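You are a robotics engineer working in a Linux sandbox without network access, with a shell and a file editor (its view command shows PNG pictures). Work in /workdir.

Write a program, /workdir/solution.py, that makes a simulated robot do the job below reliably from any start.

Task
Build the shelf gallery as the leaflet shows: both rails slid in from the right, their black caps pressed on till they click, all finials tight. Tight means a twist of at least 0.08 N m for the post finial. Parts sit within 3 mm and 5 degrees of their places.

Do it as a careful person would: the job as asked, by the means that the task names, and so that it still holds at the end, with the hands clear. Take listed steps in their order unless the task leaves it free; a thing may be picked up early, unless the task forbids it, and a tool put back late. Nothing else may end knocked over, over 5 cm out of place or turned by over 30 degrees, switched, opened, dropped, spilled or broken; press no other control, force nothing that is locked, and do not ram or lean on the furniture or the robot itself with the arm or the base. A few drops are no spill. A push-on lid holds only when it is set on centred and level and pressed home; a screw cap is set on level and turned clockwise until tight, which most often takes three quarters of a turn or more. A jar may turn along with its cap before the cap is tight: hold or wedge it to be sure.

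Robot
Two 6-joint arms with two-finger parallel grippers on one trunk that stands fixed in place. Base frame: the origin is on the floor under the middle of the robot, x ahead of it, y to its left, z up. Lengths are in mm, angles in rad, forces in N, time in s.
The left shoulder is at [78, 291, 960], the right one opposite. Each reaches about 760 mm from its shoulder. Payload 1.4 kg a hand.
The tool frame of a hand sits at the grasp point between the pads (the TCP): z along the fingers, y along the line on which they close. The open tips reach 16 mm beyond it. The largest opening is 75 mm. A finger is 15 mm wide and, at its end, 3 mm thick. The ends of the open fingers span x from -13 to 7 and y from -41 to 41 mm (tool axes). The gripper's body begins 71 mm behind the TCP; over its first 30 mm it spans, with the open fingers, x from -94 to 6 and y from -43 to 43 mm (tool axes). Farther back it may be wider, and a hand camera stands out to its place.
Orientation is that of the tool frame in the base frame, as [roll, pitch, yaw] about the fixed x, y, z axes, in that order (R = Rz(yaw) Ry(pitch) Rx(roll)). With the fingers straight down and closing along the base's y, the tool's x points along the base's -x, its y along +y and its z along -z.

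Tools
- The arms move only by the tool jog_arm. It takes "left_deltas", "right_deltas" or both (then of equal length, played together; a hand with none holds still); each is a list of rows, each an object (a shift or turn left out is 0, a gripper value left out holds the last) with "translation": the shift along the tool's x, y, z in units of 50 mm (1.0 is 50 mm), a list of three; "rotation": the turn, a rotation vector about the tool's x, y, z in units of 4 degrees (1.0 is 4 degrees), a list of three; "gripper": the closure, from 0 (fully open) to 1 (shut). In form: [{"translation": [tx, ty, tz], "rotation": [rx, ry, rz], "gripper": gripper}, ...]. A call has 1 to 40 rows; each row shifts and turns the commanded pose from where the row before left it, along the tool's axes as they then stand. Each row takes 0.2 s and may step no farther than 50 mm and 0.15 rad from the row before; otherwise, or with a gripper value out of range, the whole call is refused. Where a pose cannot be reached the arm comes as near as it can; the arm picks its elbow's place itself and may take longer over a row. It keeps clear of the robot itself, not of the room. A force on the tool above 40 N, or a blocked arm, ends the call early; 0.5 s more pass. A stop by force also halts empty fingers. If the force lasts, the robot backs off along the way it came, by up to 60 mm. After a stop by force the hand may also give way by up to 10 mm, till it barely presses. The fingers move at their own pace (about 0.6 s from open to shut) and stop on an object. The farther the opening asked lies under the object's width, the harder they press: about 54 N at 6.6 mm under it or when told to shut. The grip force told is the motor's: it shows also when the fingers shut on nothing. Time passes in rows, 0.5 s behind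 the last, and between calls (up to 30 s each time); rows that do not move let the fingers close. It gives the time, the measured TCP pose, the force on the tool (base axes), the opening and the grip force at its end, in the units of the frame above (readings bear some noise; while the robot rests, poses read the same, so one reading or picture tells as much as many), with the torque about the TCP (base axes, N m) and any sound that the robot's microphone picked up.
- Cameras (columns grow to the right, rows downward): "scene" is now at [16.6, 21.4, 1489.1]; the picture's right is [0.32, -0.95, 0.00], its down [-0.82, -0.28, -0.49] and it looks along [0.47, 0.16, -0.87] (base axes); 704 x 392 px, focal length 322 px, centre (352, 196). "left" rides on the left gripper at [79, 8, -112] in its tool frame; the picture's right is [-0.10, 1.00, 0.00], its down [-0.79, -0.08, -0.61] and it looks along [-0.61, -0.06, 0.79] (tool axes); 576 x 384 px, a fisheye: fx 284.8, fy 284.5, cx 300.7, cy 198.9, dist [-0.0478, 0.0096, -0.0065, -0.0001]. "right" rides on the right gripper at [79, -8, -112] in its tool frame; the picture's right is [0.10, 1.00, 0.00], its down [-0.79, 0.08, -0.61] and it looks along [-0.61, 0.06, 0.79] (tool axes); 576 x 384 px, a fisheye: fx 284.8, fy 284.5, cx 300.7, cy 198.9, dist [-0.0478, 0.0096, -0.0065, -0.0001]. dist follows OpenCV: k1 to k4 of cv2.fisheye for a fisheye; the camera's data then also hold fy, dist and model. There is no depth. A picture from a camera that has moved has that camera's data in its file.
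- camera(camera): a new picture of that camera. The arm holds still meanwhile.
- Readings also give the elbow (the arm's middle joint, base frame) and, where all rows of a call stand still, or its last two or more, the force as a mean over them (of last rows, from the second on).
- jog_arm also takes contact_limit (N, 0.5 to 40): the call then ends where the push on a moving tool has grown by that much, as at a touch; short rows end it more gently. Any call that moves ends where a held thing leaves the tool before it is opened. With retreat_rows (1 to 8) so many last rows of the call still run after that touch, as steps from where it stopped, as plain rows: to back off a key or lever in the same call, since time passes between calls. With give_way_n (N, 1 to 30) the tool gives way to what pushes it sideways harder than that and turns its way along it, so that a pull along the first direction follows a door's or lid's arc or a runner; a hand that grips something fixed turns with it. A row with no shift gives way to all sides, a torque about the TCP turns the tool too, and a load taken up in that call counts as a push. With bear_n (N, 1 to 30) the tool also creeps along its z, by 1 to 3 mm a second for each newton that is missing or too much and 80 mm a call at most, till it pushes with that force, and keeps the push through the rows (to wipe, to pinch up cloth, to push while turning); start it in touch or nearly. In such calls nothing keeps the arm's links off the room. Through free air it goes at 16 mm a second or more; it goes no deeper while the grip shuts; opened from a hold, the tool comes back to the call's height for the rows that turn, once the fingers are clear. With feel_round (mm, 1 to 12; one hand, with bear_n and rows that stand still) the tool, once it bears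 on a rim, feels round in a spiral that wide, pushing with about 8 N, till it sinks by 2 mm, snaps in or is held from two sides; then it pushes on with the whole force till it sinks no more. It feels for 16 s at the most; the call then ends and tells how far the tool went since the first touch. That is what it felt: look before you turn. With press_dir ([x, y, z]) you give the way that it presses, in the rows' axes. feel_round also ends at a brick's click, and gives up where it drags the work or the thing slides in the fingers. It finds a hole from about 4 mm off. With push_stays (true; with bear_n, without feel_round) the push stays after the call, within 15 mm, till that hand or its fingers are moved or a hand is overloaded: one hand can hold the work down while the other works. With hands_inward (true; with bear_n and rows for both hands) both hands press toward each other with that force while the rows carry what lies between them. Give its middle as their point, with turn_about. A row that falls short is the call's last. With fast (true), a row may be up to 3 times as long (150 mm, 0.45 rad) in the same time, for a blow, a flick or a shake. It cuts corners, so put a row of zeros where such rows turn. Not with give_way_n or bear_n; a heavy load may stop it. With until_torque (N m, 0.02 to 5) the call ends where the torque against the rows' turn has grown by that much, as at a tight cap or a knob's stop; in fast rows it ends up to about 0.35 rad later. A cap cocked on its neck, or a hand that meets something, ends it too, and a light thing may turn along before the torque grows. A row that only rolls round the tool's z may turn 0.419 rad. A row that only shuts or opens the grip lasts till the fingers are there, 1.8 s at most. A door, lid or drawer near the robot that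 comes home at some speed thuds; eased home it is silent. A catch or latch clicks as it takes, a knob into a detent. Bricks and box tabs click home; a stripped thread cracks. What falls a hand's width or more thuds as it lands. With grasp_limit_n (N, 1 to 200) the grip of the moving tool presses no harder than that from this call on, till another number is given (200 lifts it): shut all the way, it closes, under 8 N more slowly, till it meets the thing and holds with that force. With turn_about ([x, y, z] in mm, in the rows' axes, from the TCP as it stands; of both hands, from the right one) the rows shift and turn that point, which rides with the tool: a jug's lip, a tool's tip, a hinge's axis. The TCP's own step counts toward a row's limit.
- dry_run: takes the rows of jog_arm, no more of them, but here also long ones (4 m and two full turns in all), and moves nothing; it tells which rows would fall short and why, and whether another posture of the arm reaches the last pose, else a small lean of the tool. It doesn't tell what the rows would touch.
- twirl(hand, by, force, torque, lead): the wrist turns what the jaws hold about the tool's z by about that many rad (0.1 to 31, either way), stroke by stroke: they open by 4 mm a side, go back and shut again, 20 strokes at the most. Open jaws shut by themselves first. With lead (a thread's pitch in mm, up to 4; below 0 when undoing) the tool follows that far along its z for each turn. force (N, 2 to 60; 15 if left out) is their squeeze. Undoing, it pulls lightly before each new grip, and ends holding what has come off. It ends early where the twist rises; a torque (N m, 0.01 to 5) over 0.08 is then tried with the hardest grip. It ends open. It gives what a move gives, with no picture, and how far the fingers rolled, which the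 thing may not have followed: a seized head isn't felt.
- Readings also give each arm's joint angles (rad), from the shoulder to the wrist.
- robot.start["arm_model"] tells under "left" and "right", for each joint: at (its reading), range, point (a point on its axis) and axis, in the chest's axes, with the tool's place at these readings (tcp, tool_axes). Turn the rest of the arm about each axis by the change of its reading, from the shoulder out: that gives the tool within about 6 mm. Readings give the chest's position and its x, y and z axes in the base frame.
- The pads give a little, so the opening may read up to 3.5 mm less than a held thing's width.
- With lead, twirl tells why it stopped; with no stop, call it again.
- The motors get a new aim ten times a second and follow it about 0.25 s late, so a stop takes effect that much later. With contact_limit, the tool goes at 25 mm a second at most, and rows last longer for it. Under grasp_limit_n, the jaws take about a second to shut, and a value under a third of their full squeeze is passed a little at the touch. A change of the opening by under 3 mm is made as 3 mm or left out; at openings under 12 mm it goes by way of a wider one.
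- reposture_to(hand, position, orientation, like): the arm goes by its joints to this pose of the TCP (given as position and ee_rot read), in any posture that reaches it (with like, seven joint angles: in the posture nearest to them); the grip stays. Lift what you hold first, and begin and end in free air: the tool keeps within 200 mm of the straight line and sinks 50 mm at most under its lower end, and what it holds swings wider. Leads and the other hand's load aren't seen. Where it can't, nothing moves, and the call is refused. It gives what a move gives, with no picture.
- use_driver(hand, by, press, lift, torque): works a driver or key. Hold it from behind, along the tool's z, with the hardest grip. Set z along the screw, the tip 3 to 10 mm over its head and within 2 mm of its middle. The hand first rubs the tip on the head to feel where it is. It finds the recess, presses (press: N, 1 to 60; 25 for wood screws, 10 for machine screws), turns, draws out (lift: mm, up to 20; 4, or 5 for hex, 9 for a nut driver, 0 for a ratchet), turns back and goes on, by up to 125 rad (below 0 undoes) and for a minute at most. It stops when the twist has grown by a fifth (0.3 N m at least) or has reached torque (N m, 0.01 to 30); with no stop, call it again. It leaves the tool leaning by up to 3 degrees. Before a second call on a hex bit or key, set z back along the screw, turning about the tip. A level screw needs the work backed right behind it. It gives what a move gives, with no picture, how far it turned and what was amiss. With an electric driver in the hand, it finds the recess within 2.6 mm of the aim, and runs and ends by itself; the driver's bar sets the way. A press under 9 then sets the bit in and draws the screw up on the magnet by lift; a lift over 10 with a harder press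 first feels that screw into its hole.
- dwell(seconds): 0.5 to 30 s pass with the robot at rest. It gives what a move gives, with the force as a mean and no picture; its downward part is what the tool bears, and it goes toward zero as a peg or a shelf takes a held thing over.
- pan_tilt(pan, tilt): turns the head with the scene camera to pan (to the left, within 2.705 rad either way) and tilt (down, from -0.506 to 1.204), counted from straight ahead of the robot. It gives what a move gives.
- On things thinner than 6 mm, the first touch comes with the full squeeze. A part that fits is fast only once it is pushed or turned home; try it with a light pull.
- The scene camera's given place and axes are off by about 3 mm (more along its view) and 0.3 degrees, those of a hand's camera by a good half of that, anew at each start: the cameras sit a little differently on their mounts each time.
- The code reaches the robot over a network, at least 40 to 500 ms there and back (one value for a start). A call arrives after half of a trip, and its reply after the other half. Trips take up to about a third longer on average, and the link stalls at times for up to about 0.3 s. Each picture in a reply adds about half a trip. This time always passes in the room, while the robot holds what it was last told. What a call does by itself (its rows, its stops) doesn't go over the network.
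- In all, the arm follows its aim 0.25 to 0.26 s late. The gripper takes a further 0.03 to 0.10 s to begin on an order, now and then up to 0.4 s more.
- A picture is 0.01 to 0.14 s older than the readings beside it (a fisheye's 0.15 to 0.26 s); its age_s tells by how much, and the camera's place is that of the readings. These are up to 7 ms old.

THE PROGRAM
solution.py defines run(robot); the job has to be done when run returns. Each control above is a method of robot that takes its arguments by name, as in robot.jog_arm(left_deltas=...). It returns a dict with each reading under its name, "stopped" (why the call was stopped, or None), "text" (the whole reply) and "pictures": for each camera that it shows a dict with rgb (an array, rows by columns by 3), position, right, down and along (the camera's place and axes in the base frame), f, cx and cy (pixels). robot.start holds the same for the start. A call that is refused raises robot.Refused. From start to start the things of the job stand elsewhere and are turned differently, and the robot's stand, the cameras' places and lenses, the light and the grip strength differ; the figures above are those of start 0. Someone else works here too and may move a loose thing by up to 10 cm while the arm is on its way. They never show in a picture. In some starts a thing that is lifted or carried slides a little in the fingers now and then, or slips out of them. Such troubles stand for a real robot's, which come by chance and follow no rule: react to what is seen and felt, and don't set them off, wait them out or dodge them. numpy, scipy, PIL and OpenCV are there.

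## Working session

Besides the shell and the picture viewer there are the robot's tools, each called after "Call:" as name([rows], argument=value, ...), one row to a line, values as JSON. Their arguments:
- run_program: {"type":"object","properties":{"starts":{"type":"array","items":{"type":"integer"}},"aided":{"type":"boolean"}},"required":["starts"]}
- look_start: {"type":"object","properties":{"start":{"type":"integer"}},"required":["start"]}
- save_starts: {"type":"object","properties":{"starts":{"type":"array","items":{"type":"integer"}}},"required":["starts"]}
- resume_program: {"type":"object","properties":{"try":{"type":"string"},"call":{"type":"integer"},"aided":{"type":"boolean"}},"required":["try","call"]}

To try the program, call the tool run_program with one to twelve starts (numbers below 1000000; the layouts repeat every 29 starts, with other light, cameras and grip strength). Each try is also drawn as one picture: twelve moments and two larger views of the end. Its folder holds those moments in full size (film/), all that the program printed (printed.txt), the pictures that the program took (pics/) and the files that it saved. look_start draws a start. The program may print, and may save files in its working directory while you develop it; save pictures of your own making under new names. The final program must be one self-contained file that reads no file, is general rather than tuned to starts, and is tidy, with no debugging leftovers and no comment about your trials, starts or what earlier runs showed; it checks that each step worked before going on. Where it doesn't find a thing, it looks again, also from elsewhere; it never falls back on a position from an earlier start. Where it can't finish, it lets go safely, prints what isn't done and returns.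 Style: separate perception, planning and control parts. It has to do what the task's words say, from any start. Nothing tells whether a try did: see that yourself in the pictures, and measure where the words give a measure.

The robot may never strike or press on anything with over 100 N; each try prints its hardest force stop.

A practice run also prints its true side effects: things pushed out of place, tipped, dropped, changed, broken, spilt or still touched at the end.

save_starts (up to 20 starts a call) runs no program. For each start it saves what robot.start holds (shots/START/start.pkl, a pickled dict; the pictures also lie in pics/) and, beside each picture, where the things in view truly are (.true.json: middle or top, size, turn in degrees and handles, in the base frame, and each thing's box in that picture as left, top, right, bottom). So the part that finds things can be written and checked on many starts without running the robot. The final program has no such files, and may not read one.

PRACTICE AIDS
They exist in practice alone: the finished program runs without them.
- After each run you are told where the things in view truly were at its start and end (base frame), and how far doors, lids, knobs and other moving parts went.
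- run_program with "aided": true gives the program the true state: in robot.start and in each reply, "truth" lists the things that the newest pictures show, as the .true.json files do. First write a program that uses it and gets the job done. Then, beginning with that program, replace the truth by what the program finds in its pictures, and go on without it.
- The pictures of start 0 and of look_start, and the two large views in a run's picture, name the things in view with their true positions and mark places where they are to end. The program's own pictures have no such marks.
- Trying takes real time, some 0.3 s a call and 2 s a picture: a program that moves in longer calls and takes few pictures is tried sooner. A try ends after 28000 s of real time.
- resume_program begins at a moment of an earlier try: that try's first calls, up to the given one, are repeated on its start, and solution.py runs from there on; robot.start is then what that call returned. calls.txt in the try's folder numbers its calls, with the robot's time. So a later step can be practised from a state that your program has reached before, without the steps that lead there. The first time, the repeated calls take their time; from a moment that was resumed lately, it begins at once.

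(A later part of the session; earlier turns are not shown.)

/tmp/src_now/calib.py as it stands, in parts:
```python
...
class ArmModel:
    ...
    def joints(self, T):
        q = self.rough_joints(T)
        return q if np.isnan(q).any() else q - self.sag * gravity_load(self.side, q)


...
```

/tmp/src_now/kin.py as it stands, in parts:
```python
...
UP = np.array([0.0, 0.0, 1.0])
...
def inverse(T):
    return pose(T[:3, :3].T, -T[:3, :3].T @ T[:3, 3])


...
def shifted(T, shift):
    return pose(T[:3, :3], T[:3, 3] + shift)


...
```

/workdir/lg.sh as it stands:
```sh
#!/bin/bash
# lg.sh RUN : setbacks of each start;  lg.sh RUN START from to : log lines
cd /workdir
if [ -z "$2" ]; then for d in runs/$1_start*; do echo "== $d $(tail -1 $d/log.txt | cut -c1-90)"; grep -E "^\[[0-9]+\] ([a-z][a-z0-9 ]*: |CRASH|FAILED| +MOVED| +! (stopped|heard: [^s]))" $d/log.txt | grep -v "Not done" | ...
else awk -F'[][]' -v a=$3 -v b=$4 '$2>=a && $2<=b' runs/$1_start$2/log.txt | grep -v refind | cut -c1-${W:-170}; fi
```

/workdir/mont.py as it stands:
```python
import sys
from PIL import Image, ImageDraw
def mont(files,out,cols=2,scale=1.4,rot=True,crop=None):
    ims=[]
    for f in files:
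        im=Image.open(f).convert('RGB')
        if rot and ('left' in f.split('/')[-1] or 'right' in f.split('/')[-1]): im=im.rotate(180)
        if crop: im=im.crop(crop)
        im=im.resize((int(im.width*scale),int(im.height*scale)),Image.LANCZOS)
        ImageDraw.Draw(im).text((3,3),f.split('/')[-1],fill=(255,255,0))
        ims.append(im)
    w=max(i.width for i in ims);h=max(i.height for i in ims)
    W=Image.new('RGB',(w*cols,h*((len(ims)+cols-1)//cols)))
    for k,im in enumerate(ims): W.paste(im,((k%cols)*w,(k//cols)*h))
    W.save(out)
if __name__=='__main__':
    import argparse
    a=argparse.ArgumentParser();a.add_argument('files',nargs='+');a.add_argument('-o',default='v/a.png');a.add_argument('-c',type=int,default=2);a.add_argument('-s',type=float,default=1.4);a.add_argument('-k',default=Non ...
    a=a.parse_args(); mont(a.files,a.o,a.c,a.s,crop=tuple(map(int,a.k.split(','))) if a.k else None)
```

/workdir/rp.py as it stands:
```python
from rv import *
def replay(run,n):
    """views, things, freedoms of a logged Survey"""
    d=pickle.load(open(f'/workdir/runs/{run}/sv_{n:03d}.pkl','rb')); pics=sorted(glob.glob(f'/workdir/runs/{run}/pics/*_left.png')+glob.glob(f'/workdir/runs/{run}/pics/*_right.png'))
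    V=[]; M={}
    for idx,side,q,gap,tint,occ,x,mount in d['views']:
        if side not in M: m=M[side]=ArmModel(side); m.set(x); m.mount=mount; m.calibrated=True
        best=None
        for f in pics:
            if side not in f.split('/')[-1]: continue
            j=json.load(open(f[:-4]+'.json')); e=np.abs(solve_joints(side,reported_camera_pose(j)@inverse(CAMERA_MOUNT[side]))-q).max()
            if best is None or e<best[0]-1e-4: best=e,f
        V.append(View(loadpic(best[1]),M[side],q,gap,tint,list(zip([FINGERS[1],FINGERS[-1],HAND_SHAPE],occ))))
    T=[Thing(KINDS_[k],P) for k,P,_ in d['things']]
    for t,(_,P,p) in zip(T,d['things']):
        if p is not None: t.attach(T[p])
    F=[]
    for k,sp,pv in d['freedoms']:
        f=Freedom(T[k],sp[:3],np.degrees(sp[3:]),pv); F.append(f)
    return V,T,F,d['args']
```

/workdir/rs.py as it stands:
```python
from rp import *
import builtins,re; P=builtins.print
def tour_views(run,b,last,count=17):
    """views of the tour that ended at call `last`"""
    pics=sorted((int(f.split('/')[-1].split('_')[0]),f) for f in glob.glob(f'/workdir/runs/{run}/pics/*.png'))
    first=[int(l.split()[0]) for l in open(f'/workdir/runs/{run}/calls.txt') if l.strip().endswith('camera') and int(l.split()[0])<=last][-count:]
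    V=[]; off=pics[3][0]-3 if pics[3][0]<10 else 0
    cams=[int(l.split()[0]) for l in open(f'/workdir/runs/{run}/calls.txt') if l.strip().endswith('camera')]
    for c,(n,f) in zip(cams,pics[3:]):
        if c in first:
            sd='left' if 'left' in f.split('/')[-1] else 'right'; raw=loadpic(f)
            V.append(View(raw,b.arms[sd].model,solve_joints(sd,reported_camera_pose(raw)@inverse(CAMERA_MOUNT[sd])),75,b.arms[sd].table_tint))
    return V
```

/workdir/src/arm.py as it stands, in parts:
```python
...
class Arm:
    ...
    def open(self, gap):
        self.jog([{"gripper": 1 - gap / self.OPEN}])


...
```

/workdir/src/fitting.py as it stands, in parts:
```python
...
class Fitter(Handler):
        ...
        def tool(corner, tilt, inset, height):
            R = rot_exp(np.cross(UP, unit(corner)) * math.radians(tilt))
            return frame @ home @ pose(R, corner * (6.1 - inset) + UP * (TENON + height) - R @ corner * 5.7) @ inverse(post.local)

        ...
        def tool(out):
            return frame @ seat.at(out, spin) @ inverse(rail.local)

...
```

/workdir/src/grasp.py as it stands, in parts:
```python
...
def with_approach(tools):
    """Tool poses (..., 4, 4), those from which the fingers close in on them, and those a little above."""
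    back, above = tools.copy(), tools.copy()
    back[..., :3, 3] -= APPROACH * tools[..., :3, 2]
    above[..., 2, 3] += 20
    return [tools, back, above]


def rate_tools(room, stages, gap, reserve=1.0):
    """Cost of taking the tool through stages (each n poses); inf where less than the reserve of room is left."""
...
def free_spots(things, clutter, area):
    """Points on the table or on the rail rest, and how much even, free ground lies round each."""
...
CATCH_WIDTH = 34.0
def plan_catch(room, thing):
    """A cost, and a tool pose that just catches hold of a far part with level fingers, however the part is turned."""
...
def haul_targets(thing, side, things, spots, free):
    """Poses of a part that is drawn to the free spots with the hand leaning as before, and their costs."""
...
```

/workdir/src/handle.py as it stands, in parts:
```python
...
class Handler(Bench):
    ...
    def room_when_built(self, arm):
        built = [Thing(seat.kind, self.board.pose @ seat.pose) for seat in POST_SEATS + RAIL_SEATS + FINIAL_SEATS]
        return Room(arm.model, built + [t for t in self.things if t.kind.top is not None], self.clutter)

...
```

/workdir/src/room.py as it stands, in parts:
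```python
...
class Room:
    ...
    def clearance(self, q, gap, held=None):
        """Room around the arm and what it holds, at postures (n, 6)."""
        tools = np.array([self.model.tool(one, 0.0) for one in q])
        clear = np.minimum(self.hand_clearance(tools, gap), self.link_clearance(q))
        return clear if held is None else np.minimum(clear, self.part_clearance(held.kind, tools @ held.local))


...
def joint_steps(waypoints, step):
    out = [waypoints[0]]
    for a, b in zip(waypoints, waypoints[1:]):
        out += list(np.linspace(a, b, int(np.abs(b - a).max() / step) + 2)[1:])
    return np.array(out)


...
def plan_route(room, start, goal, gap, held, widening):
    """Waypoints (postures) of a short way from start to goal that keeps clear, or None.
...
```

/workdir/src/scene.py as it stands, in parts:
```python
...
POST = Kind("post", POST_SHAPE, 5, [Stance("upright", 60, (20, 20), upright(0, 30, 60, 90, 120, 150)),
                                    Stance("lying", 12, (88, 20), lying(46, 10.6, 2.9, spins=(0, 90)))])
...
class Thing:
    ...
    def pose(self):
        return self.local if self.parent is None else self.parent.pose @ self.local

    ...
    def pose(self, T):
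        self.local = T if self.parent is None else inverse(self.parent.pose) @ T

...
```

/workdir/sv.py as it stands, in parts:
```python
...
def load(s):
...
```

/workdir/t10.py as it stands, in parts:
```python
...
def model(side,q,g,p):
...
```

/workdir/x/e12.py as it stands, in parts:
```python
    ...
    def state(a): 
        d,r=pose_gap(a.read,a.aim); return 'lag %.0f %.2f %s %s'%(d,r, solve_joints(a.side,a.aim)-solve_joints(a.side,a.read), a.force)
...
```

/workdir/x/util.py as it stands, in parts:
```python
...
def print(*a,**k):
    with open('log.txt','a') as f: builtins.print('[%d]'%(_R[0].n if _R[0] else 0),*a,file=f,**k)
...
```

Call:
run_program(starts=[67,72,73,79,80,82,83], aided=true)

```text
start 67: the program ran to its end; ended at 3600 s after 1759 calls; force stops 0; side effects: none; picture: runs/044_start67/film.png
truly, at the start (base frame, mm): oak shelf board middle [535.0, 55.0, 742.0], turned 82.0 degrees; gallery post middle [490.0, 293.0, 778.0], turned -6.0 degrees; gallery post middle [365.0, 512.0, 778.0], turned -100.0 degrees; gallery post middle [743.0, 321.0, 778.0], turned 43.0 degrees; gallery post middle [393.0, 364.0, 778.0], turned -161.0 degrees; gallery post middle [400.0, 244.0, 778.0], turned -20.0 degrees; gallery rail middle [313.0, -35.0, 750.0], turned -172.0 degrees; gallery rail middle [363.0, -28.0, 750.0], turned -172.0 degrees; post finial middle [619.0, -223.0, 740.0], turned 79.0 degrees; post finial middle [554.0, -247.0, 740.0], turned 73.0 degrees; post finial middle [520.0, -343.0, 740.0], turned -57.0 degrees; post finial middle [658.0, -320.0, 740.0], turned -125.0 degrees; post finial middle [541.0, -410.0, 740.0], turned -168.0 degrees; rail end cap middle [293.0, 243.0, 746.0], turned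 -171.0 degrees; rail end cap middle [342.0, 250.0, 746.0], turned -171.0 degrees; post holder middle [500.0, 405.0, 742.0], turned -90.0 degrees
truly, at the end (base frame, mm): oak shelf board middle [535.0, 54.0, 742.0], turned 81.0 degrees; gallery post middle [592.0, 126.0, 785.0], turned 79.0 degrees; gallery post middle [580.0, 47.0, 785.0], turned -101.0 degrees; gallery post middle [556.0, -111.0, 785.0], turned 81.0 degrees; gallery post middle [603.0, 205.0, 785.0], turned -99.0 degrees; gallery post middle [568.0, -32.0, 785.0], turned -102.0 degrees; gallery rail middle [579.0, 42.0, 807.0], turned 171.0 degrees; gallery rail middle [579.0, 42.0, 775.0], turned -9.0 degrees; post finial middle [556.0, -111.0, 840.0], turned 168.0 degrees; post finial middle [592.0, 126.0, 840.0], turned -174.0 degrees; post finial middle [603.0, 205.0, 840.0], turned -141.0 degrees; post finial middle [568.0, -32.0, 840.0], turned 137.0 degrees; post finial middle [580.0, 47.0, 840.0], turned 146.0 degrees; rail end cap middle [552.0, -135.0, 807.0], turned -9.0 degrees; rail end cap middle [552.0, -135.0, 775.0], turned -9.0 degrees; end cap rest middle [319.0, 247.0, 735.0], turned -82.0 degrees
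[1759] The shelf gallery is built.

start 72: the program ran to its end; ended at 1459 s after 772 calls; force stops 0; side effects: gal post3 does not stay where it was left; gal post1 does not stay where it was left; picture: runs/044_start72/film.png
truly, at the start (base frame, mm): oak shelf board middle [480.0, 5.0, 742.0], turned -84.0 degrees; gallery post middle [637.0, 368.0, 778.0], turned -72.0 degrees; gallery post middle [602.0, 250.0, 778.0], turned 29.0 degrees; gallery post middle [298.0, 200.0, 778.0], turned 88.0 degrees; gallery post middle [404.0, 287.0, 778.0], turned 65.0 degrees; gallery post middle [338.0, 486.0, 778.0], turned -167.0 degrees; gallery rail middle [253.0, -44.0, 750.0], turned 175.0 degrees; gallery rail middle [303.0, -49.0, 750.0], turned 175.0 degrees; post finial middle [502.0, -282.0, 740.0], turned -90.0 degrees; post finial middle [401.0, -255.0, 740.0], turned -11.0 degrees; post finial middle [457.0, -321.0, 740.0], turned 128.0 degrees; post finial middle [569.0, -245.0, 740.0], turned -92.0 degrees; post finial middle [578.0, -430.0, 740.0], turned 33.0 degrees; rail end cap middle [267.0, 277.0, 746.0], turned 160.0 degrees; rail end cap middle [314.0, 260.0, 746.0], turned 160.0 degrees; end cap rest middle [291.0, 268.0, 735.0], turned -110.0 degrees
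truly, at the end (base frame, mm): oak shelf board middle [371.0, -360.0, 764.0], turned -76.0 degrees; gallery post middle [278.0, -217.0, 791.0], turned -82.0 degrees; gallery post middle [291.0, -265.0, 776.0], turned -97.0 degrees; gallery post middle [291.0, -503.0, 743.0], turned 84.0 degrees; gallery post middle [291.0, -336.0, 767.0], turned -97.0 degrees; gallery post middle [291.0, -373.0, 762.0], turned 97.0 degrees; gallery rail middle [235.0, -45.0, 750.0], turned 167.0 degrees; gallery rail middle [282.0, -373.0, 761.0], turned -167.0 degrees; post finial middle [527.0, -461.0, 740.0], turned -134.0 degrees; post finial middle [603.0, -413.0, 740.0], turned -90.0 degrees; post finial middle [579.0, -432.0, 740.0], turned -29.0 degrees; rail end cap middle [322.0, 168.0, 738.0], turned 150.0 degrees; rail end cap middle [313.0, 261.0, 746.0], turned 160.0 degrees; post holder middle [450.0, 405.0, 742.0], turned -90.0 degrees; end cap rest middle [290.0, 269.0, 735.0], turned -110.0 degrees
[772] Not done: cap of the lower rail, upper rail, cap of the upper rail, finial 5, finial 4, finial 3, finial 2, finial 1

start 73: the program ran to its end; ended at 3688 s after 1641 calls; force stops 0; side effects: none; picture: runs/044_start73/film.png
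truly, at the start (base frame, mm): oak shelf board middle [499.0, 213.0, 742.0], turned -87.0 degrees; gallery post middle [604.0, 462.0, 778.0], turned 95.0 degrees; gallery post middle [554.0, 458.0, 778.0], turned -71.0 degrees; gallery post middle [374.0, 390.0, 778.0], turned -39.0 degrees; gallery post middle [627.0, 298.0, 778.0], turned 152.0 degrees; gallery post middle [445.0, 680.0, 778.0], turned 70.0 degrees; gallery rail middle [314.0, 133.0, 750.0], turned 175.0 degrees; gallery rail middle [364.0, 128.0, 750.0], turned 175.0 degrees; post finial middle [503.0, -28.0, 740.0], turned -167.0 degrees; post finial middle [424.0, -118.0, 740.0], turned -168.0 degrees; post finial middle [501.0, -217.0, 740.0], turned 86.0 degrees; post finial middle [649.0, -85.0, 740.0], turned -108.0 degrees; post finial middle [652.0, -154.0, 740.0], turned -128.0 degrees; rail end cap middle [310.0, 493.0, 746.0], turned 158.0 degrees; rail end cap middle [357.0, 474.0, 746.0], turned 158.0 degrees; end cap rest middle [334.0, 483.0, 735.0], turned -112.0 degrees
truly, at the end (base frame, mm): oak shelf board middle [498.0, 213.0, 742.0], turned -87.0 degrees; gallery post middle [446.0, 371.0, 785.0], turned 89.0 degrees; gallery post middle [457.0, 131.0, 785.0], turned -90.0 degrees; gallery post middle [461.0, 51.0, 785.0], turned -87.0 degrees; gallery post middle [450.0, 291.0, 785.0], turned 91.0 degrees; gallery post middle [453.0, 211.0, 785.0], turned -90.0 degrees; gallery rail middle [453.0, 217.0, 775.0], turned -177.0 degrees; gallery rail middle [453.0, 217.0, 807.0], turned -177.0 degrees; post finial middle [453.0, 211.0, 840.0], turned 91.0 degrees; post finial middle [457.0, 131.0, 840.0], turned -167.0 degrees; post finial middle [461.0, 51.0, 840.0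], turned 173.0 degrees; post finial middle [450.0, 291.0, 840.0], turned 144.0 degrees; post finial middle [446.0, 371.0, 840.0], turned 178.0 degrees; rail end cap middle [445.0, 395.0, 807.0], turned -178.0 degrees; end cap rest middle [333.0, 483.0, 735.0], turned -112.0 degrees; post holder middle [500.0, 555.0, 742.0], turned -90.0 degrees
[1641] The shelf gallery is built.

start 79: the program ran to its end; ended at 3235 s after 1575 calls; force stops 0; side effects: none; picture: runs/044_start79/film.png
truly, at the start (base frame, mm): oak shelf board middle [570.0, 117.0, 742.0], turned -84.0 degrees; gallery post middle [445.0, 237.0, 778.0], turned -136.0 degrees; gallery post middle [597.0, 430.0, 778.0], turned 33.0 degrees; gallery post middle [362.0, 224.0, 778.0], turned -114.0 degrees; gallery post middle [378.0, 411.0, 778.0], turned -10.0 degrees; gallery post middle [305.0, 193.0, 778.0], turned 160.0 degrees; gallery rail middle [342.0, -37.0, 750.0], turned 179.0 degrees; gallery rail middle [392.0, -38.0, 750.0], turned 179.0 degrees; post finial middle [454.0, -69.0, 740.0], turned -93.0 degrees; post finial middle [455.0, -234.0, 740.0], turned 20.0 degrees; post finial middle [562.0, -127.0, 740.0], turned 57.0 degrees; post finial middle [623.0, -203.0, 740.0], turned 70.0 degrees; post finial middle [469.0, -169.0, 740.0], turned -178.0 degrees; rail end cap middle [388.0, 297.0, 746.0], turned -158.0 degrees; rail end cap middle [434.0, 315.0, 746.0], turned -158.0 degrees; rail rest middle [367.0, -41.0, 740.0], turned -91.0 degrees
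truly, at the end (base frame, mm): oak shelf board middle [570.0, 117.0, 742.0], turned -85.0 degrees; gallery post middle [518.0, 192.0, 785.0], turned 92.0 degrees; gallery post middle [510.0, 272.0, 785.0], turned -87.0 degrees; gallery post middle [533.0, 33.0, 785.0], turned -87.0 degrees; gallery post middle [525.0, 112.0, 785.0], turned -87.0 degrees; gallery post middle [540.0, -46.0, 785.0], turned 95.0 degrees; gallery rail middle [525.0, 118.0, 775.0], turned -175.0 degrees; gallery rail middle [525.0, 118.0, 807.0], turned -175.0 degrees; post finial middle [533.0, 33.0, 840.0], turned -108.0 degrees; post finial middle [540.0, -46.0, 840.0], turned 177.0 degrees; post finial middle [518.0, 192.0, 840.0], turned -136.0 degrees; post finial middle [510.0, 272.0, 840.0], turned 146.0 degrees; post finial middle [525.0, 112.0, 840.0], turned -127.0 degrees; rail end cap middle [508.0, 296.0, 775.0], turned -175.0 degrees; rail end cap middle [508.0, 296.0, 807.0], turned 5.0 degrees; end cap rest middle [415.0, 307.0, 735.0], turned -69.0 degrees
[1575] The shelf gallery is built.

start 80: the program ran to its end; ended at 4685 s after 2013 calls; force stops 0; side effects: none; picture: runs/044_start80/film.png
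truly, at the start (base frame, mm): oak shelf board middle [574.0, 31.0, 742.0], turned 105.0 degrees; gallery post middle [290.0, 211.0, 778.0], turned -145.0 degrees; gallery post middle [298.0, 468.0, 778.0], turned 143.0 degrees; gallery post middle [400.0, 472.0, 778.0], turned 16.0 degrees; gallery post middle [435.0, 357.0, 778.0], turned 142.0 degrees; gallery post middle [365.0, 218.0, 778.0], turned 33.0 degrees; gallery rail middle [313.0, -44.0, 750.0], turned 176.0 degrees; gallery rail middle [363.0, -47.0, 750.0], turned 176.0 degrees; post finial middle [432.0, -222.0, 740.0], turned -176.0 degrees; post finial middle [492.0, -265.0, 740.0], turned 59.0 degrees; post finial middle [603.0, -285.0, 740.0], turned -173.0 degrees; post finial middle [510.0, -213.0, 746.0], turned 98.0 degrees; post finial middle [472.0, -382.0, 740.0], turned 143.0 degrees; rail end cap middle [332.0, 286.0, 746.0], turned -173.0 degrees; rail end cap middle [381.0, 292.0, 746.0], turned -173.0 degrees; rail rest middle [339.0, -49.0, 740.0], turned -94.0 degrees
truly, at the end (base frame, mm): oak shelf board middle [580.0, 29.0, 742.0], turned 106.0 degrees; gallery post middle [668.0, -112.0, 785.0], turned 106.0 degrees; gallery post middle [601.0, 119.0, 785.0], turned 104.0 degrees; gallery post middle [579.0, 195.0, 785.0], turned -74.0 degrees; gallery post middle [623.0, 42.0, 785.0], turned 105.0 degrees; gallery post middle [645.0, -35.0, 785.0], turned -76.0 degrees; gallery rail middle [625.0, 36.0, 775.0], turned 16.0 degrees; gallery rail middle [625.0, 36.0, 807.0], turned 16.0 degrees; post finial middle [645.0, -35.0, 840.0], turned -153.0 degrees; post finial middle [668.0, -112.0, 840.0], turned -130.0 degrees; post finial middle [601.0, 119.0, 840.0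], turned -160.0 degrees; post finial middle [579.0, 195.0, 840.0], turned -166.0 degrees; post finial middle [623.0, 42.0, 840.0], turned -169.0 degrees; rail end cap middle [674.0, -136.0, 775.0], turned 16.0 degrees; rail end cap middle [675.0, -135.0, 807.0], turned 16.0 degrees; end cap rest middle [358.0, 289.0, 735.0], turned -83.0 degrees
[2013] The shelf gallery is built.

start 82: the program ran to its end; ended at 2976 s after 1542 calls; force stops 0; side effects: none; picture: runs/044_start82/film.png
truly, at the start (base frame, mm): oak shelf board middle [482.0, 73.0, 742.0], turned -100.0 degrees; gallery post middle [463.0, 334.0, 778.0], turned -15.0 degrees; gallery post middle [305.0, 228.0, 778.0], turned 134.0 degrees; gallery post middle [602.0, 369.0, 778.0], turned -26.0 degrees; gallery post middle [416.0, 317.0, 778.0], turned -166.0 degrees; gallery post middle [571.0, 557.0, 778.0], turned 173.0 degrees; gallery rail middle [274.0, -61.0, 750.0], turned 177.0 degrees; gallery rail middle [324.0, -64.0, 750.0], turned 177.0 degrees; post finial middle [504.0, -205.0, 740.0], turned -148.0 degrees; post finial middle [350.0, -295.0, 740.0], turned -58.0 degrees; post finial middle [600.0, -396.0, 740.0], turned -106.0 degrees; post finial middle [577.0, -258.0, 740.0], turned -85.0 degrees; post finial middle [666.0, -278.0, 740.0], turned -149.0 degrees; rail end cap middle [270.0, 372.0, 746.0], turned -158.0 degrees; rail end cap middle [316.0, 391.0, 746.0], turned -158.0 degrees; rail rest middle [300.0, -66.0, 740.0], turned -93.0 degrees
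truly, at the end (base frame, mm): oak shelf board middle [482.0, 73.0, 742.0], turned -100.0 degrees; gallery post middle [424.0, 2.0, 785.0], turned -100.0 degrees; gallery post middle [410.0, -76.0, 785.0], turned 80.0 degrees; gallery post middle [451.0, 160.0, 785.0], turned -104.0 degrees; gallery post middle [438.0, 81.0, 785.0], turned -102.0 degrees; gallery post middle [465.0, 239.0, 785.0], turned 78.0 degrees; gallery rail middle [439.0, 87.0, 775.0], turned 170.0 degrees; gallery rail middle [439.0, 87.0, 807.0], turned 170.0 degrees; post finial middle [424.0, 2.0, 840.0], turned 151.0 degrees; post finial middle [410.0, -76.0, 840.0], turned -177.0 degrees; post finial middle [465.0, 239.0, 840.0], turned -167.0 degrees; post finial middle [451.0, 160.0, 840.0], turned -164.0 degrees; post finial middle [438.0, 81.0, 840.0], turned 141.0 degrees; rail end cap middle [470.0, 262.0, 807.0], turned -10.0 degrees; rail end cap middle [469.0, 263.0, 775.0], turned 170.0 degrees; end cap rest middle [294.0, 381.0, 735.0], turned -68.0 degrees
[1542] The shelf gallery is built.

start 83: the program ran to its end; ended at 3799 s after 1970 calls; force stops 0; side effects: gal block was pushed out of place; picture: runs/044_start83/film.png
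truly, at the start (base frame, mm): oak shelf board middle [556.0, 264.0, 742.0], turned 101.0 degrees; gallery post middle [378.0, 594.0, 778.0], turned -28.0 degrees; gallery post middle [510.0, 707.0, 740.0], turned -143.0 degrees; gallery post middle [692.0, 505.0, 778.0], turned -21.0 degrees; gallery post middle [339.0, 318.0, 778.0], turned -55.0 degrees; gallery post middle [379.0, 521.0, 778.0], turned 92.0 degrees; gallery rail middle [350.0, 103.0, 750.0], turned -179.0 degrees; gallery rail middle [400.0, 104.0, 750.0], turned -179.0 degrees; post finial middle [489.0, -88.0, 740.0], turned 68.0 degrees; post finial middle [453.0, -143.0, 740.0], turned -156.0 degrees; post finial middle [489.0, -202.0, 740.0], turned 90.0 degrees; post finial middle [492.0, 9.0, 740.0], turned 52.0 degrees; post finial middle [571.0, -40.0, 740.0], turned -57.0 degrees; rail end cap middle [349.0, 419.0, 746.0], turned -158.0 degrees; rail end cap middle [395.0, 438.0, 746.0], turned -158.0 degrees; end cap rest middle [373.0, 429.0, 735.0], turned -68.0 degrees
truly, at the end (base frame, mm): oak shelf board middle [547.0, 171.0, 742.0], turned 105.0 degrees; gallery post middle [611.0, 105.0, 785.0], turned -79.0 degrees; gallery post middle [549.0, 337.0, 785.0], turned -75.0 degrees; gallery post middle [570.0, 260.0, 785.0], turned -76.0 degrees; gallery post middle [590.0, 183.0, 785.0], turned -78.0 degrees; gallery post middle [631.0, 28.0, 785.0], turned 104.0 degrees; gallery rail middle [592.0, 177.0, 775.0], turned -165.0 degrees; gallery rail middle [592.0, 177.0, 807.0], turned -165.0 degrees; post finial middle [611.0, 105.0, 840.0], turned 177.0 degrees; post finial middle [570.0, 260.0, 840.0], turned 177.0 degrees; post finial middle [631.0, 28.0, 840.0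], turned -171.0 degrees; post finial middle [590.0, 183.0, 840.0], turned -100.0 degrees; post finial middle [549.0, 337.0, 840.0], turned 159.0 degrees; rail end cap middle [637.0, 5.0, 775.0], turned -165.0 degrees; rail end cap middle [638.0, 5.0, 807.0], turned -165.0 degrees; end cap rest middle [372.0, 428.0, 735.0], turned -67.0 degrees
[1970] The shelf gallery is built.
```

```bash
cd /workdir; N=14 ./lg.sh 044
```

```text
== runs/044_start67 [1759] The shelf gallery is built.
== runs/044_start72 [772] Not done: cap of the lower rail, upper rail, cap of the upper rail, finial 5, finial
[334] cap of the lower rail: the fingers missed the rail
[394] cap of the lower rail: the fingers missed the rail
[514] cap of the lower rail: the fingers missed the rail
[574] cap of the lower rail: the fingers missed the rail
[692] cap of the lower rail: the fingers missed the rail
[753] cap of the lower rail: the fingers missed the rail
[753] FAILED cap of the lower rail t=1422 TRUE [-25.5   3.8   0.8] yaw -33 tilt 88 board [480.0, 5.0]
[756]    ! stopped in row 33 (right hand): the held thing left the tool; the commanded pose is now the measured one
== runs/044_start73 [1641] The shelf gallery is built.
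[1322] finial 1: a finial had to be drawn nearer first
== runs/044_start79 [1575] The shelf gallery is built.
[762] finial 4: the finial is not in the hand as thought
== runs/044_start80 [2013] The shelf gallery is built.
[40]    MOVED post 7.4 [ 0.2  7.   2.4 -0.1 -0.2 -1.5]
[105] post 2: the post did not go into its socket
[359]    MOVED cap 6.0 [-3.5  4.9  0.6 -0.   0.1 -0.2]
[646] finial 1: a pose lies out of reach
[1449]    MOVED finial 6.4 [ 0.1 -2.1 -6.1 -0.5 -0.1 -0.1]
[1734]    MOVED finial 6.4 [-5.8 -2.6  0.6 -0.1 -0.  -0.2]
== runs/044_start82 [1542] The shelf gallery is built.
[195] post 4: the post did not go into its socket
== runs/044_start83 [1970] The shelf gallery is built.
[1183]    MOVED finial 11.2 [ -1.3 -12.3  -2.1  -5.1   0.2  -0.5]
[1675] finial 5: a finial had to be drawn nearer first
```

```bash
cd /workdir && grep -n "DONE lower rail" runs/044_start72/log.txt; n=$(grep "DONE lower rail" runs/044_start72/log.txt | sed 's/\[\([0-9]*\)\].*/\1/'); ./lg.sh 044 72 $n $((n+130)) | grep -v sight_in_seat | head -50
```

```text
86:[301] DONE lower rail t=602 TRUE [ 0.2 -0.6 -0.2] yaw -90 tilt 90 board [480.0, 5.0]
[301]   inspect lower rail -0.4 TRUE [ 0.2 -0.6 -0.2] yaw -90 tilt 90 board [480.0, 5.0]
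[301] DONE lower rail t=602 TRUE [ 0.2 -0.6 -0.2] yaw -90 tilt 90 board [480.0, 5.0]
[301]   take cap lying [265.1 278.7 746.2] left lean 42 (np.float64(15.2),)
[305]     #42 sight_lying l cap 0.87/28 [-3.2 -0.8  0.1 -0.  -0.   0.2] cams
[312]    grip [-0.5  0.8 -0.8  0.   0.1 -0.1] gap 14.6
[324]     #43 sight_held l board 0.81/419 [-2.5 -0.4 -1.8 -0.2  0.3 -0.4] cap 0.80/33 [-0.3  0.2  0.6 -0.2  1.8 -0.4] cams 5.6
[324]     # held err [ 0.4 -0.8 -0. ]
[329]     #44 gauge r board 0.87/292 [ 3.2  0.6  0.9 -0.1 -0.1  0.2] cams
[334]    hold 64.56489688707302 lean 7 [-0.3 -0.   2.3  0.1  0.  -0.4] 10.9
[334] cap of the lower rail: the fingers missed the rail
[334] SETBACK in <lambda> fit_cap hold_rail
[373]     #47 head_evidence r rail's head 0.75/17 [-0.3  0.6 -0.  -0.1 -0.   0. ] cams 0.2 0.0
[373]     #48 head_evidence r rail's head 0.33/43 [ 0.2 -1.7  4.7  0.1  0.  -0. ] cams 0.3 0.3 0.3
[373] SURVEY {'board': 1, 'post holder': 1, 'rail rest': 1, 'cap rest': 1, 'rail': 2, 'post': 5, 'finial': 5, 'cap': 2} board [479.4   7.3] -84.0
[384]     #49 sight_held l board 0.83/413 [-3.8 -2.3 -1.4 -0.3  0.3 -0.1] cap 0.83/33 [-0.1 -0.   0.   0.1  0.4 -0.5] cams 4.8
[384]     # held err [ 0.2 -0.2 -0.1]
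[389]     #50 gauge r board 0.87/290 [ 2.  -0.3  0.4 -0.2 -0.1 -0. ] cams
[394]    hold 64.56489688707305 lean 7 [-1.   1.   0.5  0.2 -0.1  0.2] 10.9
[394] cap of the lower rail: the fingers missed the rail
[394] SETBACK in <lambda> fit_cap hold_rail
[410]   set down cap upright [367.7   0.6 742. ]
```

```bash
cd /workdir && grep -E "SURVEY|DONE|take|set down" runs/044_start83/log.txt | cut -c1-175 | head -40; python - <<'E'
import json,glob
for f in sorted(glob.glob('runs/044_start83/pics/*.true.json'))[::1]:
    d=json.load(open(f))
    r=[(t['name'],t['centre'][:2],t['yaw']) for t in d['things'] if t['name'] in('post holder',)]
    if r and r!=globals().get('last'): print(f[-24:],d['time_s'],r); last=r
E
```

```text
[36] SURVEY {'board': 1, 'post holder': 1, 'rail rest': 1, 'cap rest': 1, 'rail': 2, 'post': 5, 'finial': 5, 'cap': 2} board [558.5 263.5] 101.5
[36]   take post lying [513.2 708.3 740.7] left lean 40 (34.0, 26.0)
[60]   set down post lying [ 291.9 -120.8  740.7]
[134] SURVEY {'board': 1, 'post holder': 1, 'rail rest': 1, 'cap rest': 1, 'rail': 2, 'post': 5, 'finial': 5, 'cap': 2} board [550.1 171.3] 104.8
[134]   take post upright [379.8 520.7 779.4] left lean 54 (np.float64(16.0),)
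[167] DONE post 1 t=287 TRUE [-0.8  1.1  0.4] yaw 1 tilt 0 board [547.0, 172.0]
[167]   take post upright [379.9 594.2 779.3] left lean 36 (np.float64(16.0),)
[199] DONE post 2 t=358 TRUE [-0.3  0.3  0.4] yaw 1 tilt 0 board [547.0, 172.0]
[199]   take post upright [341.5 317.9 778.4] left lean 25 (np.float64(16.0),)
[234] DONE post 3 t=425 TRUE [ 0.2 -0.6  0.4] yaw 0 tilt 0 board [547.0, 172.0]
[234]   take post upright [694.9 506.3 778. ] left lean 66 (np.float64(16.0),)
[266] DONE post 4 t=487 TRUE [-1.   0.   0.4] yaw 0 tilt 0 board [547.0, 172.0]
[266]   take post lying [ 292.6 -116.3  741.2] right lean 39 (np.float64(16.0),)
[289]   set down post upright [290.9 252.5 777.6]
[289]   take post upright [290.9 252.5 777.6] left lean 0 (np.float64(16.0),)
[326] DONE post 5 t=623 TRUE [-0.4 -0.9  0.4] yaw 0 tilt 0 board [547.0, 172.0]
[326]   take rail racked [350.7 101.  749.5] left lean 4 (np.float64(7.8),)
[409] DONE lower rail t=764 TRUE [-0.8  0.2 -0.2] yaw -90 tilt 90 board [547.0, 172.0]
[409]   take cap lying [349.9 418.9 746.9] left lean 42 (np.float64(15.2),)
[435]   set down cap upright [340.  323.9 742. ]
[435]   take cap upright [340.  323.9 742. ] right lean 54 (np.float64(15.2),)
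[496] DONE cap of the lower rail t=950 TRUE [-21.7  -0.    0.8] yaw -86 tilt 91 board [547.0, 172.0]
[496]   take rail racked [401.3 101.6 749.2] left lean 4 (np.float64(7.8),)
[587] DONE upper rail t=1115 TRUE [ 0.1 -0.  -0.5] yaw -90 tilt 90 board [547.0, 171.0]
[587]   take cap lying [396.5 437.8 746.6] left lean 42 (np.float64(15.2),)
[614]   set down cap upright [365.6 298.9 742. ]
[614]   take cap upright [365.6 298.9 742. ] right lean 54 (np.float64(15.2),)
[676] DONE cap of the upper rail t=1283 TRUE [-21.3  -6.4   0.5] yaw -88 tilt 91 board [547.0, 171.0]
[676]   take finial lying [ 490.8 -205.3  741.3] right lean 29 (np.float64(20.4),)
[938] DONE finial 1 t=1800 TRUE [-0.1 -0.1 -0. ] yaw 84 tilt 0 board [547.0, 171.0]
[938]   take finial lying [490.9 -90.  740.7] left lean 30 (np.float64(20.4),)
[1179] DONE finial 2 t=2270 TRUE [-0.3  0.3 -0. ] yaw 72 tilt 0 board [547.0, 171.0]
[1179]   take finial lying [494.6   8.2 740.5] left lean 14 (np.float64(20.4),)
[1414] DONE finial 3 t=2726 TRUE [ 0.2 -0.6 -0. ] yaw -25 tilt 0 board [547.0, 171.0]
[1414]   take finial lying [ 454.3 -145.9  740.9] right lean 4 (np.float64(20.4),)
[1433]   set down finial lying [399.9 -84.8 740. ]
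[1433]   take finial lying [399.9 -84.8 740. ] left lean 36 (np.float64(20.4),)
[1653] DONE finial 4 t=3205 TRUE [ 0.  -0.3 -0. ] yaw 72 tilt 0 board [547.0, 171.0]
[1653]   take finial lying [572.1 -49.5 740. ] left lean 44 (34.0, 26.0)
[1675]   set down finial lying [302.8 -84.7 740. ]
```

```bash
cd /workdir && ./lg.sh 044 83 36 134 | grep -v -E "head_ev|sight_in_seat" | head -20; sed -n 37,62p runs/044_start83/calls.txt | tr '\n' ';'; ls runs/044_start83/pics | sed -n 18,30p | tr '\n' ' '; ls runs/044_start83/film; python mont.py runs/044_start83/film/00* runs/044_start83/film/01* runs/044_start83/film/02* runs/044_start83/film/11* -o v/a.png -c 2 -s 1
```

```text
[36] SURVEY {'board': 1, 'post holder': 1, 'rail rest': 1, 'cap rest': 1, 'rail': 2, 'post': 5, 'finial': 5, 'cap': 2} board [558.5 263.5] 101.5
[36]   take post lying [513.2 708.3 740.7] left lean 40 (34.0, 26.0)
[40]     #5 sight_lying l post 0.72/80 [ 2.3  0.8  0.7  0.3 -0.1  0.3] cams
[47]    grip [-2.3  1.3 -0.9 -0.   0.1 -0.1] gap 15.6
[60]   set down post lying [ 291.9 -120.8  740.7]
[134] SURVEY {'board': 1, 'post holder': 1, 'rail rest': 1, 'cap rest': 1, 'rail': 2, 'post': 5, 'finial': 5, 'cap': 2} board [550.1 171.3] 104.8
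[134]   take post upright [379.8 520.7 779.4] left lean 54 (np.float64(16.0),)
37 76.8 s dry_run;38 81.3 s jog_arm;39 82.2 s reposture_to;40 82.3 s camera;41 84.7 s jog_arm;42 85.7 s jog_arm;43 87.8 s jog_arm;44 88.8 s jog_arm;45 89.9 s jog_arm;46 90.9 s jog_arm;47 92.0 s jog_arm;48 93.8 s jog_arm;49 94.2 s dry_run;50 102.9 s jog_arm;51 111.6 s jog_arm;52 114.4 s jog_arm;53 115.3 s reposture_to;54 117.0 s jog_arm;55 118.2 s jog_arm;56 119.3 s jog_arm;57 121.1 s jog_arm;58 122.3 s jog_arm;59 123.2 s jog_arm;60 126.2 s jog_arm;61 126.4 s dry_run;62 129.1 s jog_arm;016_left.png 019_left.json 019_left.png 021_left.json 021_left.png 024_left.json 024_left.png 028_right.json 028_right.png 030_right.json 030_right.png 033_right.json 033_right.png 00_0s.png
01_88s.png
02_186s.png
03_303s.png
04_593s.png
05_922s.png
06_1268s.png
07_1749s.png
08_2413s.png
09_2820s.png
10_3293s.png
11_3799s.png
```

View /workdir/v/a.png

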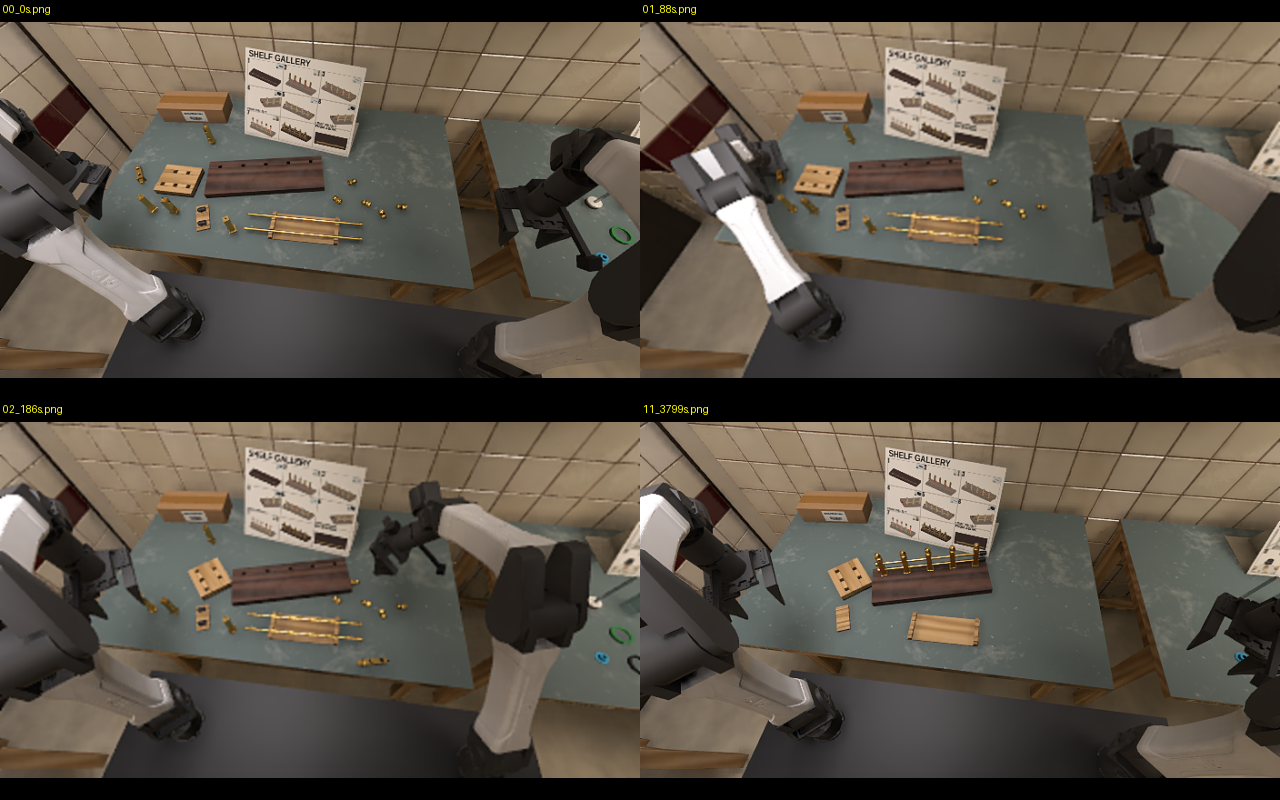

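```bash
cd /workdir && cat > t_r83.py <<'E'
from rs import *
np.set_printoptions(precision=1,suppress=True,linewidth=200)
b=state('044_start83','ck_36.pkl')
for t in b.things: P(t.kind.name,t.middle,'%.0f'%math.degrees(math.atan2(t.pose[1,0],t.pose[0,0])))
arm=b.arms['left']; thing=[t for t in b.things if t.kind is POST and t.stance.name=='lying'][0]
cost,T=plan_catch(b.room(arm,[thing],alone=True),thing)
others=[t for t in b.things if t is not thing]
targets,costs=haul_targets(thing,'left',others,*free_spots(others,b.clutter,b.area))
grasp=inverse(thing.pose)@T
costs+=rate_tools(b.room_when_built(arm),[targets@grasp],CATCH_WIDTH,0.0)
thing.parent,thing.local,arm.held=arm,inverse(grasp),thing
tools=targets@inverse(thing.local)
costs+=rate_tools(b.room(arm,alone=True),with_approach(tools),31,0.0)
G=shifted(tools[costs.argmin()],25*UP); P(T[:3,3],G[:3,3])
room=b.room(arm,alone=True); q0=arm.model.joints(shifted(T,25*UP)); q1=arm.model.joints(G)
r=plan_route(room,q0,q1,15.6,thing,0.08)
path=joint_steps([q0]+r,0.06); c=room.clearance(path,15.6,thing)
for q,k in zip(path,c): P(arm.model.tool(q)[:3,3],np.degrees(q),'%.0f'%k)
E
python t_r83.py
```

```text
board [558.5 263.5 742. ] 101
post holder [501.4 555.  743.6] 90
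rail rest [376.1  98.1 739.2] 91
cap rest [374.5 428.1 734.4] 22
rail [402.5 102.5 750.2] -83
rail [351.  100.4 749.4] -48
post [380.5 593.9 779.1] -28
post [513.2 708.3 740.7] 127
post [341.3 317.6 778.4] 125
post [381.  520.6 778.9] 92
post [692.3 505.2 778.8] 157
finial [ 454.4 -146.1  740.5] 23
finial [ 491.  -205.6  741.1] -90
finial [491.1 -90.1 740.4] -113
finial [494.1   8.  740. ] -130
finial [573.2 -40.8 740.1] 122
cap [350.1 418.8 746.8] 113
cap [396.8 437.5 746.7] 103Traceback (most recent call last):
  File "/workdir/t_r83.py", line 6, in <module>
    cost,T=plan_catch(b.room(arm,[thing],alone=True),thing)
                      ^^^^^^
AttributeError: 'FB' object has no attribute 'room'
```

```bash
cd /workdir && cat rp.py | head -40; sed -i 's/^arm=b.arms/b.room=lambda *a,**k: Bench.room(b,*a,**k); b.room_when_built=lambda a: Handler.room_when_built(b,a)\narm=b.arms/; s/^for t in b.things: P.*//' t_r83.py; python t_r83.py
```

```text
from rv import *
def replay(run,n):
    """views, things, freedoms of a logged Survey"""
    d=pickle.load(open(f'/workdir/runs/{run}/sv_{n:03d}.pkl','rb')); pics=sorted(glob.glob(f'/workdir/runs/{run}/pics/*_left.png')+glob.glob(f'/workdir/runs/{run}/pics/*_right.png'))
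    V=[]; M={}
    for idx,side,q,gap,tint,occ,x,mount in d['views']:
        if side not in M: m=M[side]=ArmModel(side); m.set(x); m.mount=mount; m.calibrated=True
        best=None
        for f in pics:
            if side not in f.split('/')[-1]: continue
            j=json.load(open(f[:-4]+'.json')); e=np.abs(solve_joints(side,reported_camera_pose(j)@inverse(CAMERA_MOUNT[side]))-q).max()
            if best is None or e<best[0]-1e-4: best=e,f
        V.append(View(loadpic(best[1]),M[side],q,gap,tint,list(zip([FINGERS[1],FINGERS[-1],HAND_SHAPE],occ))))
    T=[Thing(KINDS_[k],P) for k,P,_ in d['things']]
    for t,(_,P,p) in zip(T,d['things']):
        if p is not None: t.attach(T[p])
    F=[]
    for k,sp,pv in d['freedoms']:
        f=Freedom(T[k],sp[:3],np.degrees(sp[3:]),pv); F.append(f)
    return V,T,F,d['args']Traceback (most recent call last):
  File "/workdir/t_r83.py", line 7, in <module>
    cost,T=plan_catch(b.room(arm,[thing],alone=True),thing)
                      ~~~~~~^^^^^^^^^^^^^^^^^^^^^^^^
  File "/workdir/t_r83.py", line 5, in <lambda>
    b.room=lambda *a,**k: Bench.room(b,*a,**k); b.room_when_built=lambda a: Handler.room_when_built(b,a)
                          ~~~~~~~~~~^^^^^^^^^^
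  File "/workdir/src/bench.py", line 107, in room
    things = [t for t in self.things if t not in without and t is not arm.held]
                                                                      ^^^^^^^^
AttributeError: 'FakeArm' object has no attribute 'held'
```

```bash
cd /workdir && sed -i "s/^arm=b.arms\['left'\];/arm=b.arms['left']; arm.held=None;/" t_r83.py; python t_r83.py
```

```text
[517.1 712.6 748. ] [ 295.3 -125.8  773. ]
[517.1 712.6 773.1] [44.6 66.6 55.4 19.6 11.6 13. ] 13
[517.8 713.3 789. ] [44.6 65.5 53.7 22.5 11.6 13. ] 13
[518.1 713.6 805.1] [44.5 64.4 52.  25.4 11.6 13. ] 19
[517.9 713.4 821.3] [44.5 63.3 50.3 28.3 11.6 13. ] 31
[517.2 712.8 837.5] [44.5 62.2 48.7 31.3 11.6 13. ] 47
[539.2 683.  838.5] [41.1 61.2 50.5 30.4 11.6 13. ] 49
[559.2 652.  839.4] [37.7 60.1 52.4 29.6 11.7 13. ] 51
[577.1 619.9 840.2] [34.3 59.1 54.2 28.8 11.7 13. ] 54
[592.9 586.9 841. ] [30.9 58.  56.1 28.  11.7 13. ] 57
[606.4 553.1 841.8] [27.4 57.  58.  27.2 11.8 13. ] 52
[617.7 518.7 842.5] [24.  55.9 59.8 26.3 11.8 13. ] 37
[626.7 483.9 843.1] [20.6 54.9 61.7 25.5 11.8 13. ] 26
[633.5 448.7 843.6] [17.2 53.8 63.6 24.7 11.9 13. ] 43
[638.  413.3 844.1] [13.8 52.8 65.4 23.9 11.9 13. ] 75
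[640.1 378.  844.6] [10.3 51.7 67.3 23.1 11.9 13. ] 75
[640.  342.8 845. ] [ 6.9 50.7 69.1 22.2 12.  13. ] 76
[637.7 307.8 845.3] [ 3.5 49.6 71.  21.4 12.  13. ] 76
[633.2 273.4 845.6] [ 0.1 48.6 72.9 20.6 12.  13. ] 76
[626.5 239.5 845.8] [-3.3 47.5 74.7 19.8 12.1 13. ] 76
[617.7 206.3 845.9] [-6.7 46.5 76.6 19.  12.1 13. ] 76
[606.8 174.1 846. ] [-10.2  45.4  78.4  18.1  12.1  13. ] 76
[594.  142.8 846. ] [-13.6  44.4  80.3  17.3  12.2  13. ] 76
[579.3 112.6 846. ] [-17.   43.3  82.2  16.5  12.2  13. ] 75
[562.9  83.7 845.9] [-20.4  42.3  84.   15.7  12.2  13. ] 75
[544.7  56.1 845.7] [-23.8  41.2  85.9  14.9  12.3  13. ] 59
[525.   30.  845.5] [-27.2  40.2  87.7  14.   12.3  13. ] 55
[503.8   5.4 845.2] [-30.7  39.1  89.6  13.2  12.3  13. ] 56
[481.2 -17.6 844.9] [-34.1  38.1  91.5  12.4  12.4  13. ] 58
[457.4 -38.8 844.5] [-37.5  37.   93.3  11.6  12.4  13. ] 53
[432.5 -58.3 844.1] [-40.9  36.   95.2  10.8  12.4  13. ] 52
[406.7 -75.9 843.6] [-44.3  34.9  97.1   9.9  12.5  13. ] 51
[380.  -91.7 843. ] [-47.8  33.9  98.9   9.1  12.5  13. ] 48
[ 352.6 -105.5  842.4] [-51.2  32.8 100.8   8.3  12.5  13. ] 52
[ 324.7 -117.4  841.8] [-54.6  31.8 102.6   7.5  12.6  13. ] 67
[ 296.4 -127.3  841.1] [-58.   30.7 104.5   6.7  12.6  13. ] 70
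[ 296.8 -128.1  823.8] [-58.   32.9 105.6   3.3  12.6  12.9] 60
[ 296.8 -128.1  806.6] [-58.1  35.1 106.7  -0.2  12.6  12.9] 51
[ 296.3 -127.3  789.7] [-58.1  37.3 107.8  -3.6  12.6  12.9] 43
[ 295.3 -125.8  773.1] [-58.1  39.4 108.9  -7.   12.6  12.9] 26
```

```bash
cd /workdir && grep camera runs/044_start83/calls.txt | sed -n 17,36p | tr '\n' ';'; ls runs/044_start83/pics/*.png | sed 's/.*\///' | sed -n 18,40p | tr '\n' ' '; P=($(ls runs/044_start83/pics/*.png | sed -n 21,32p)); python mont.py ${P[@]} -o v/a.png -c 4 -s 0.55
```

```text
36 60.5 s camera;40 82.3 s camera;67 135.3 s camera;71 138.7 s camera;75 142.6 s camera;79 146.1 s camera;83 150.7 s camera;87 155.0 s camera;91 159.2 s camera;95 163.1 s camera;99 167.4 s camera;106 176.0 s camera;110 179.5 s camera;114 183.8 s camera;118 187.3 s camera;122 191.9 s camera;126 196.0 s camera;130 202.2 s camera;134 206.9 s camera;138 230.1 s camera;040_right.png 043_right.png 045_right.png 051_left.png 085_left.png 089_left.png 094_left.png 098_left.png 1002_right.png 1009_left.png 1025_left.png 1029_right.png 1033_right.png 1034_left.png 103_left.png 1049_left.png 1050_left.png 1060_left.png 107_left.png 112_left.png 116_left.png 121_left.png 1247_left.png 
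```

View /workdir/v/a.png

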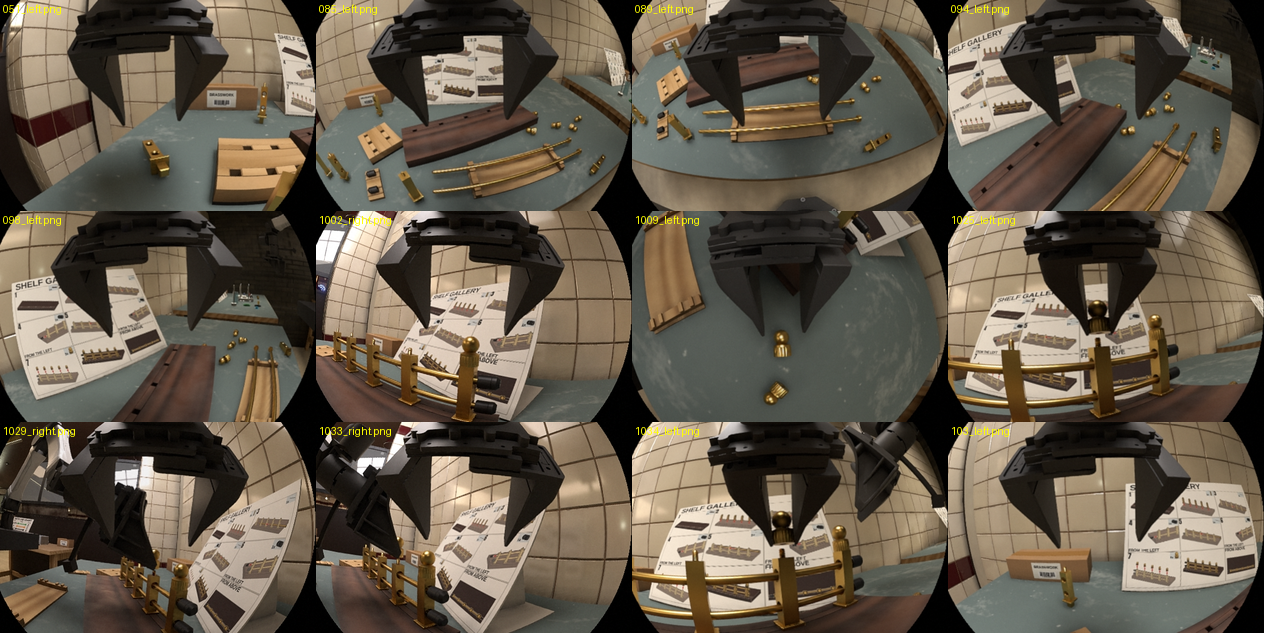

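```bash
cd /workdir && cat > solution.py <<'E'
def run(robot):
    r = robot.camera(camera="scene")
    print(robot.start["left_position"], robot.start["left_wrist_force"], [(t["name"], t["centre"], t["yaw"]) for t in r["truth"] if "holder" in t["name"] or "board" in t["name"]])
E
```

```text
(no output)
```

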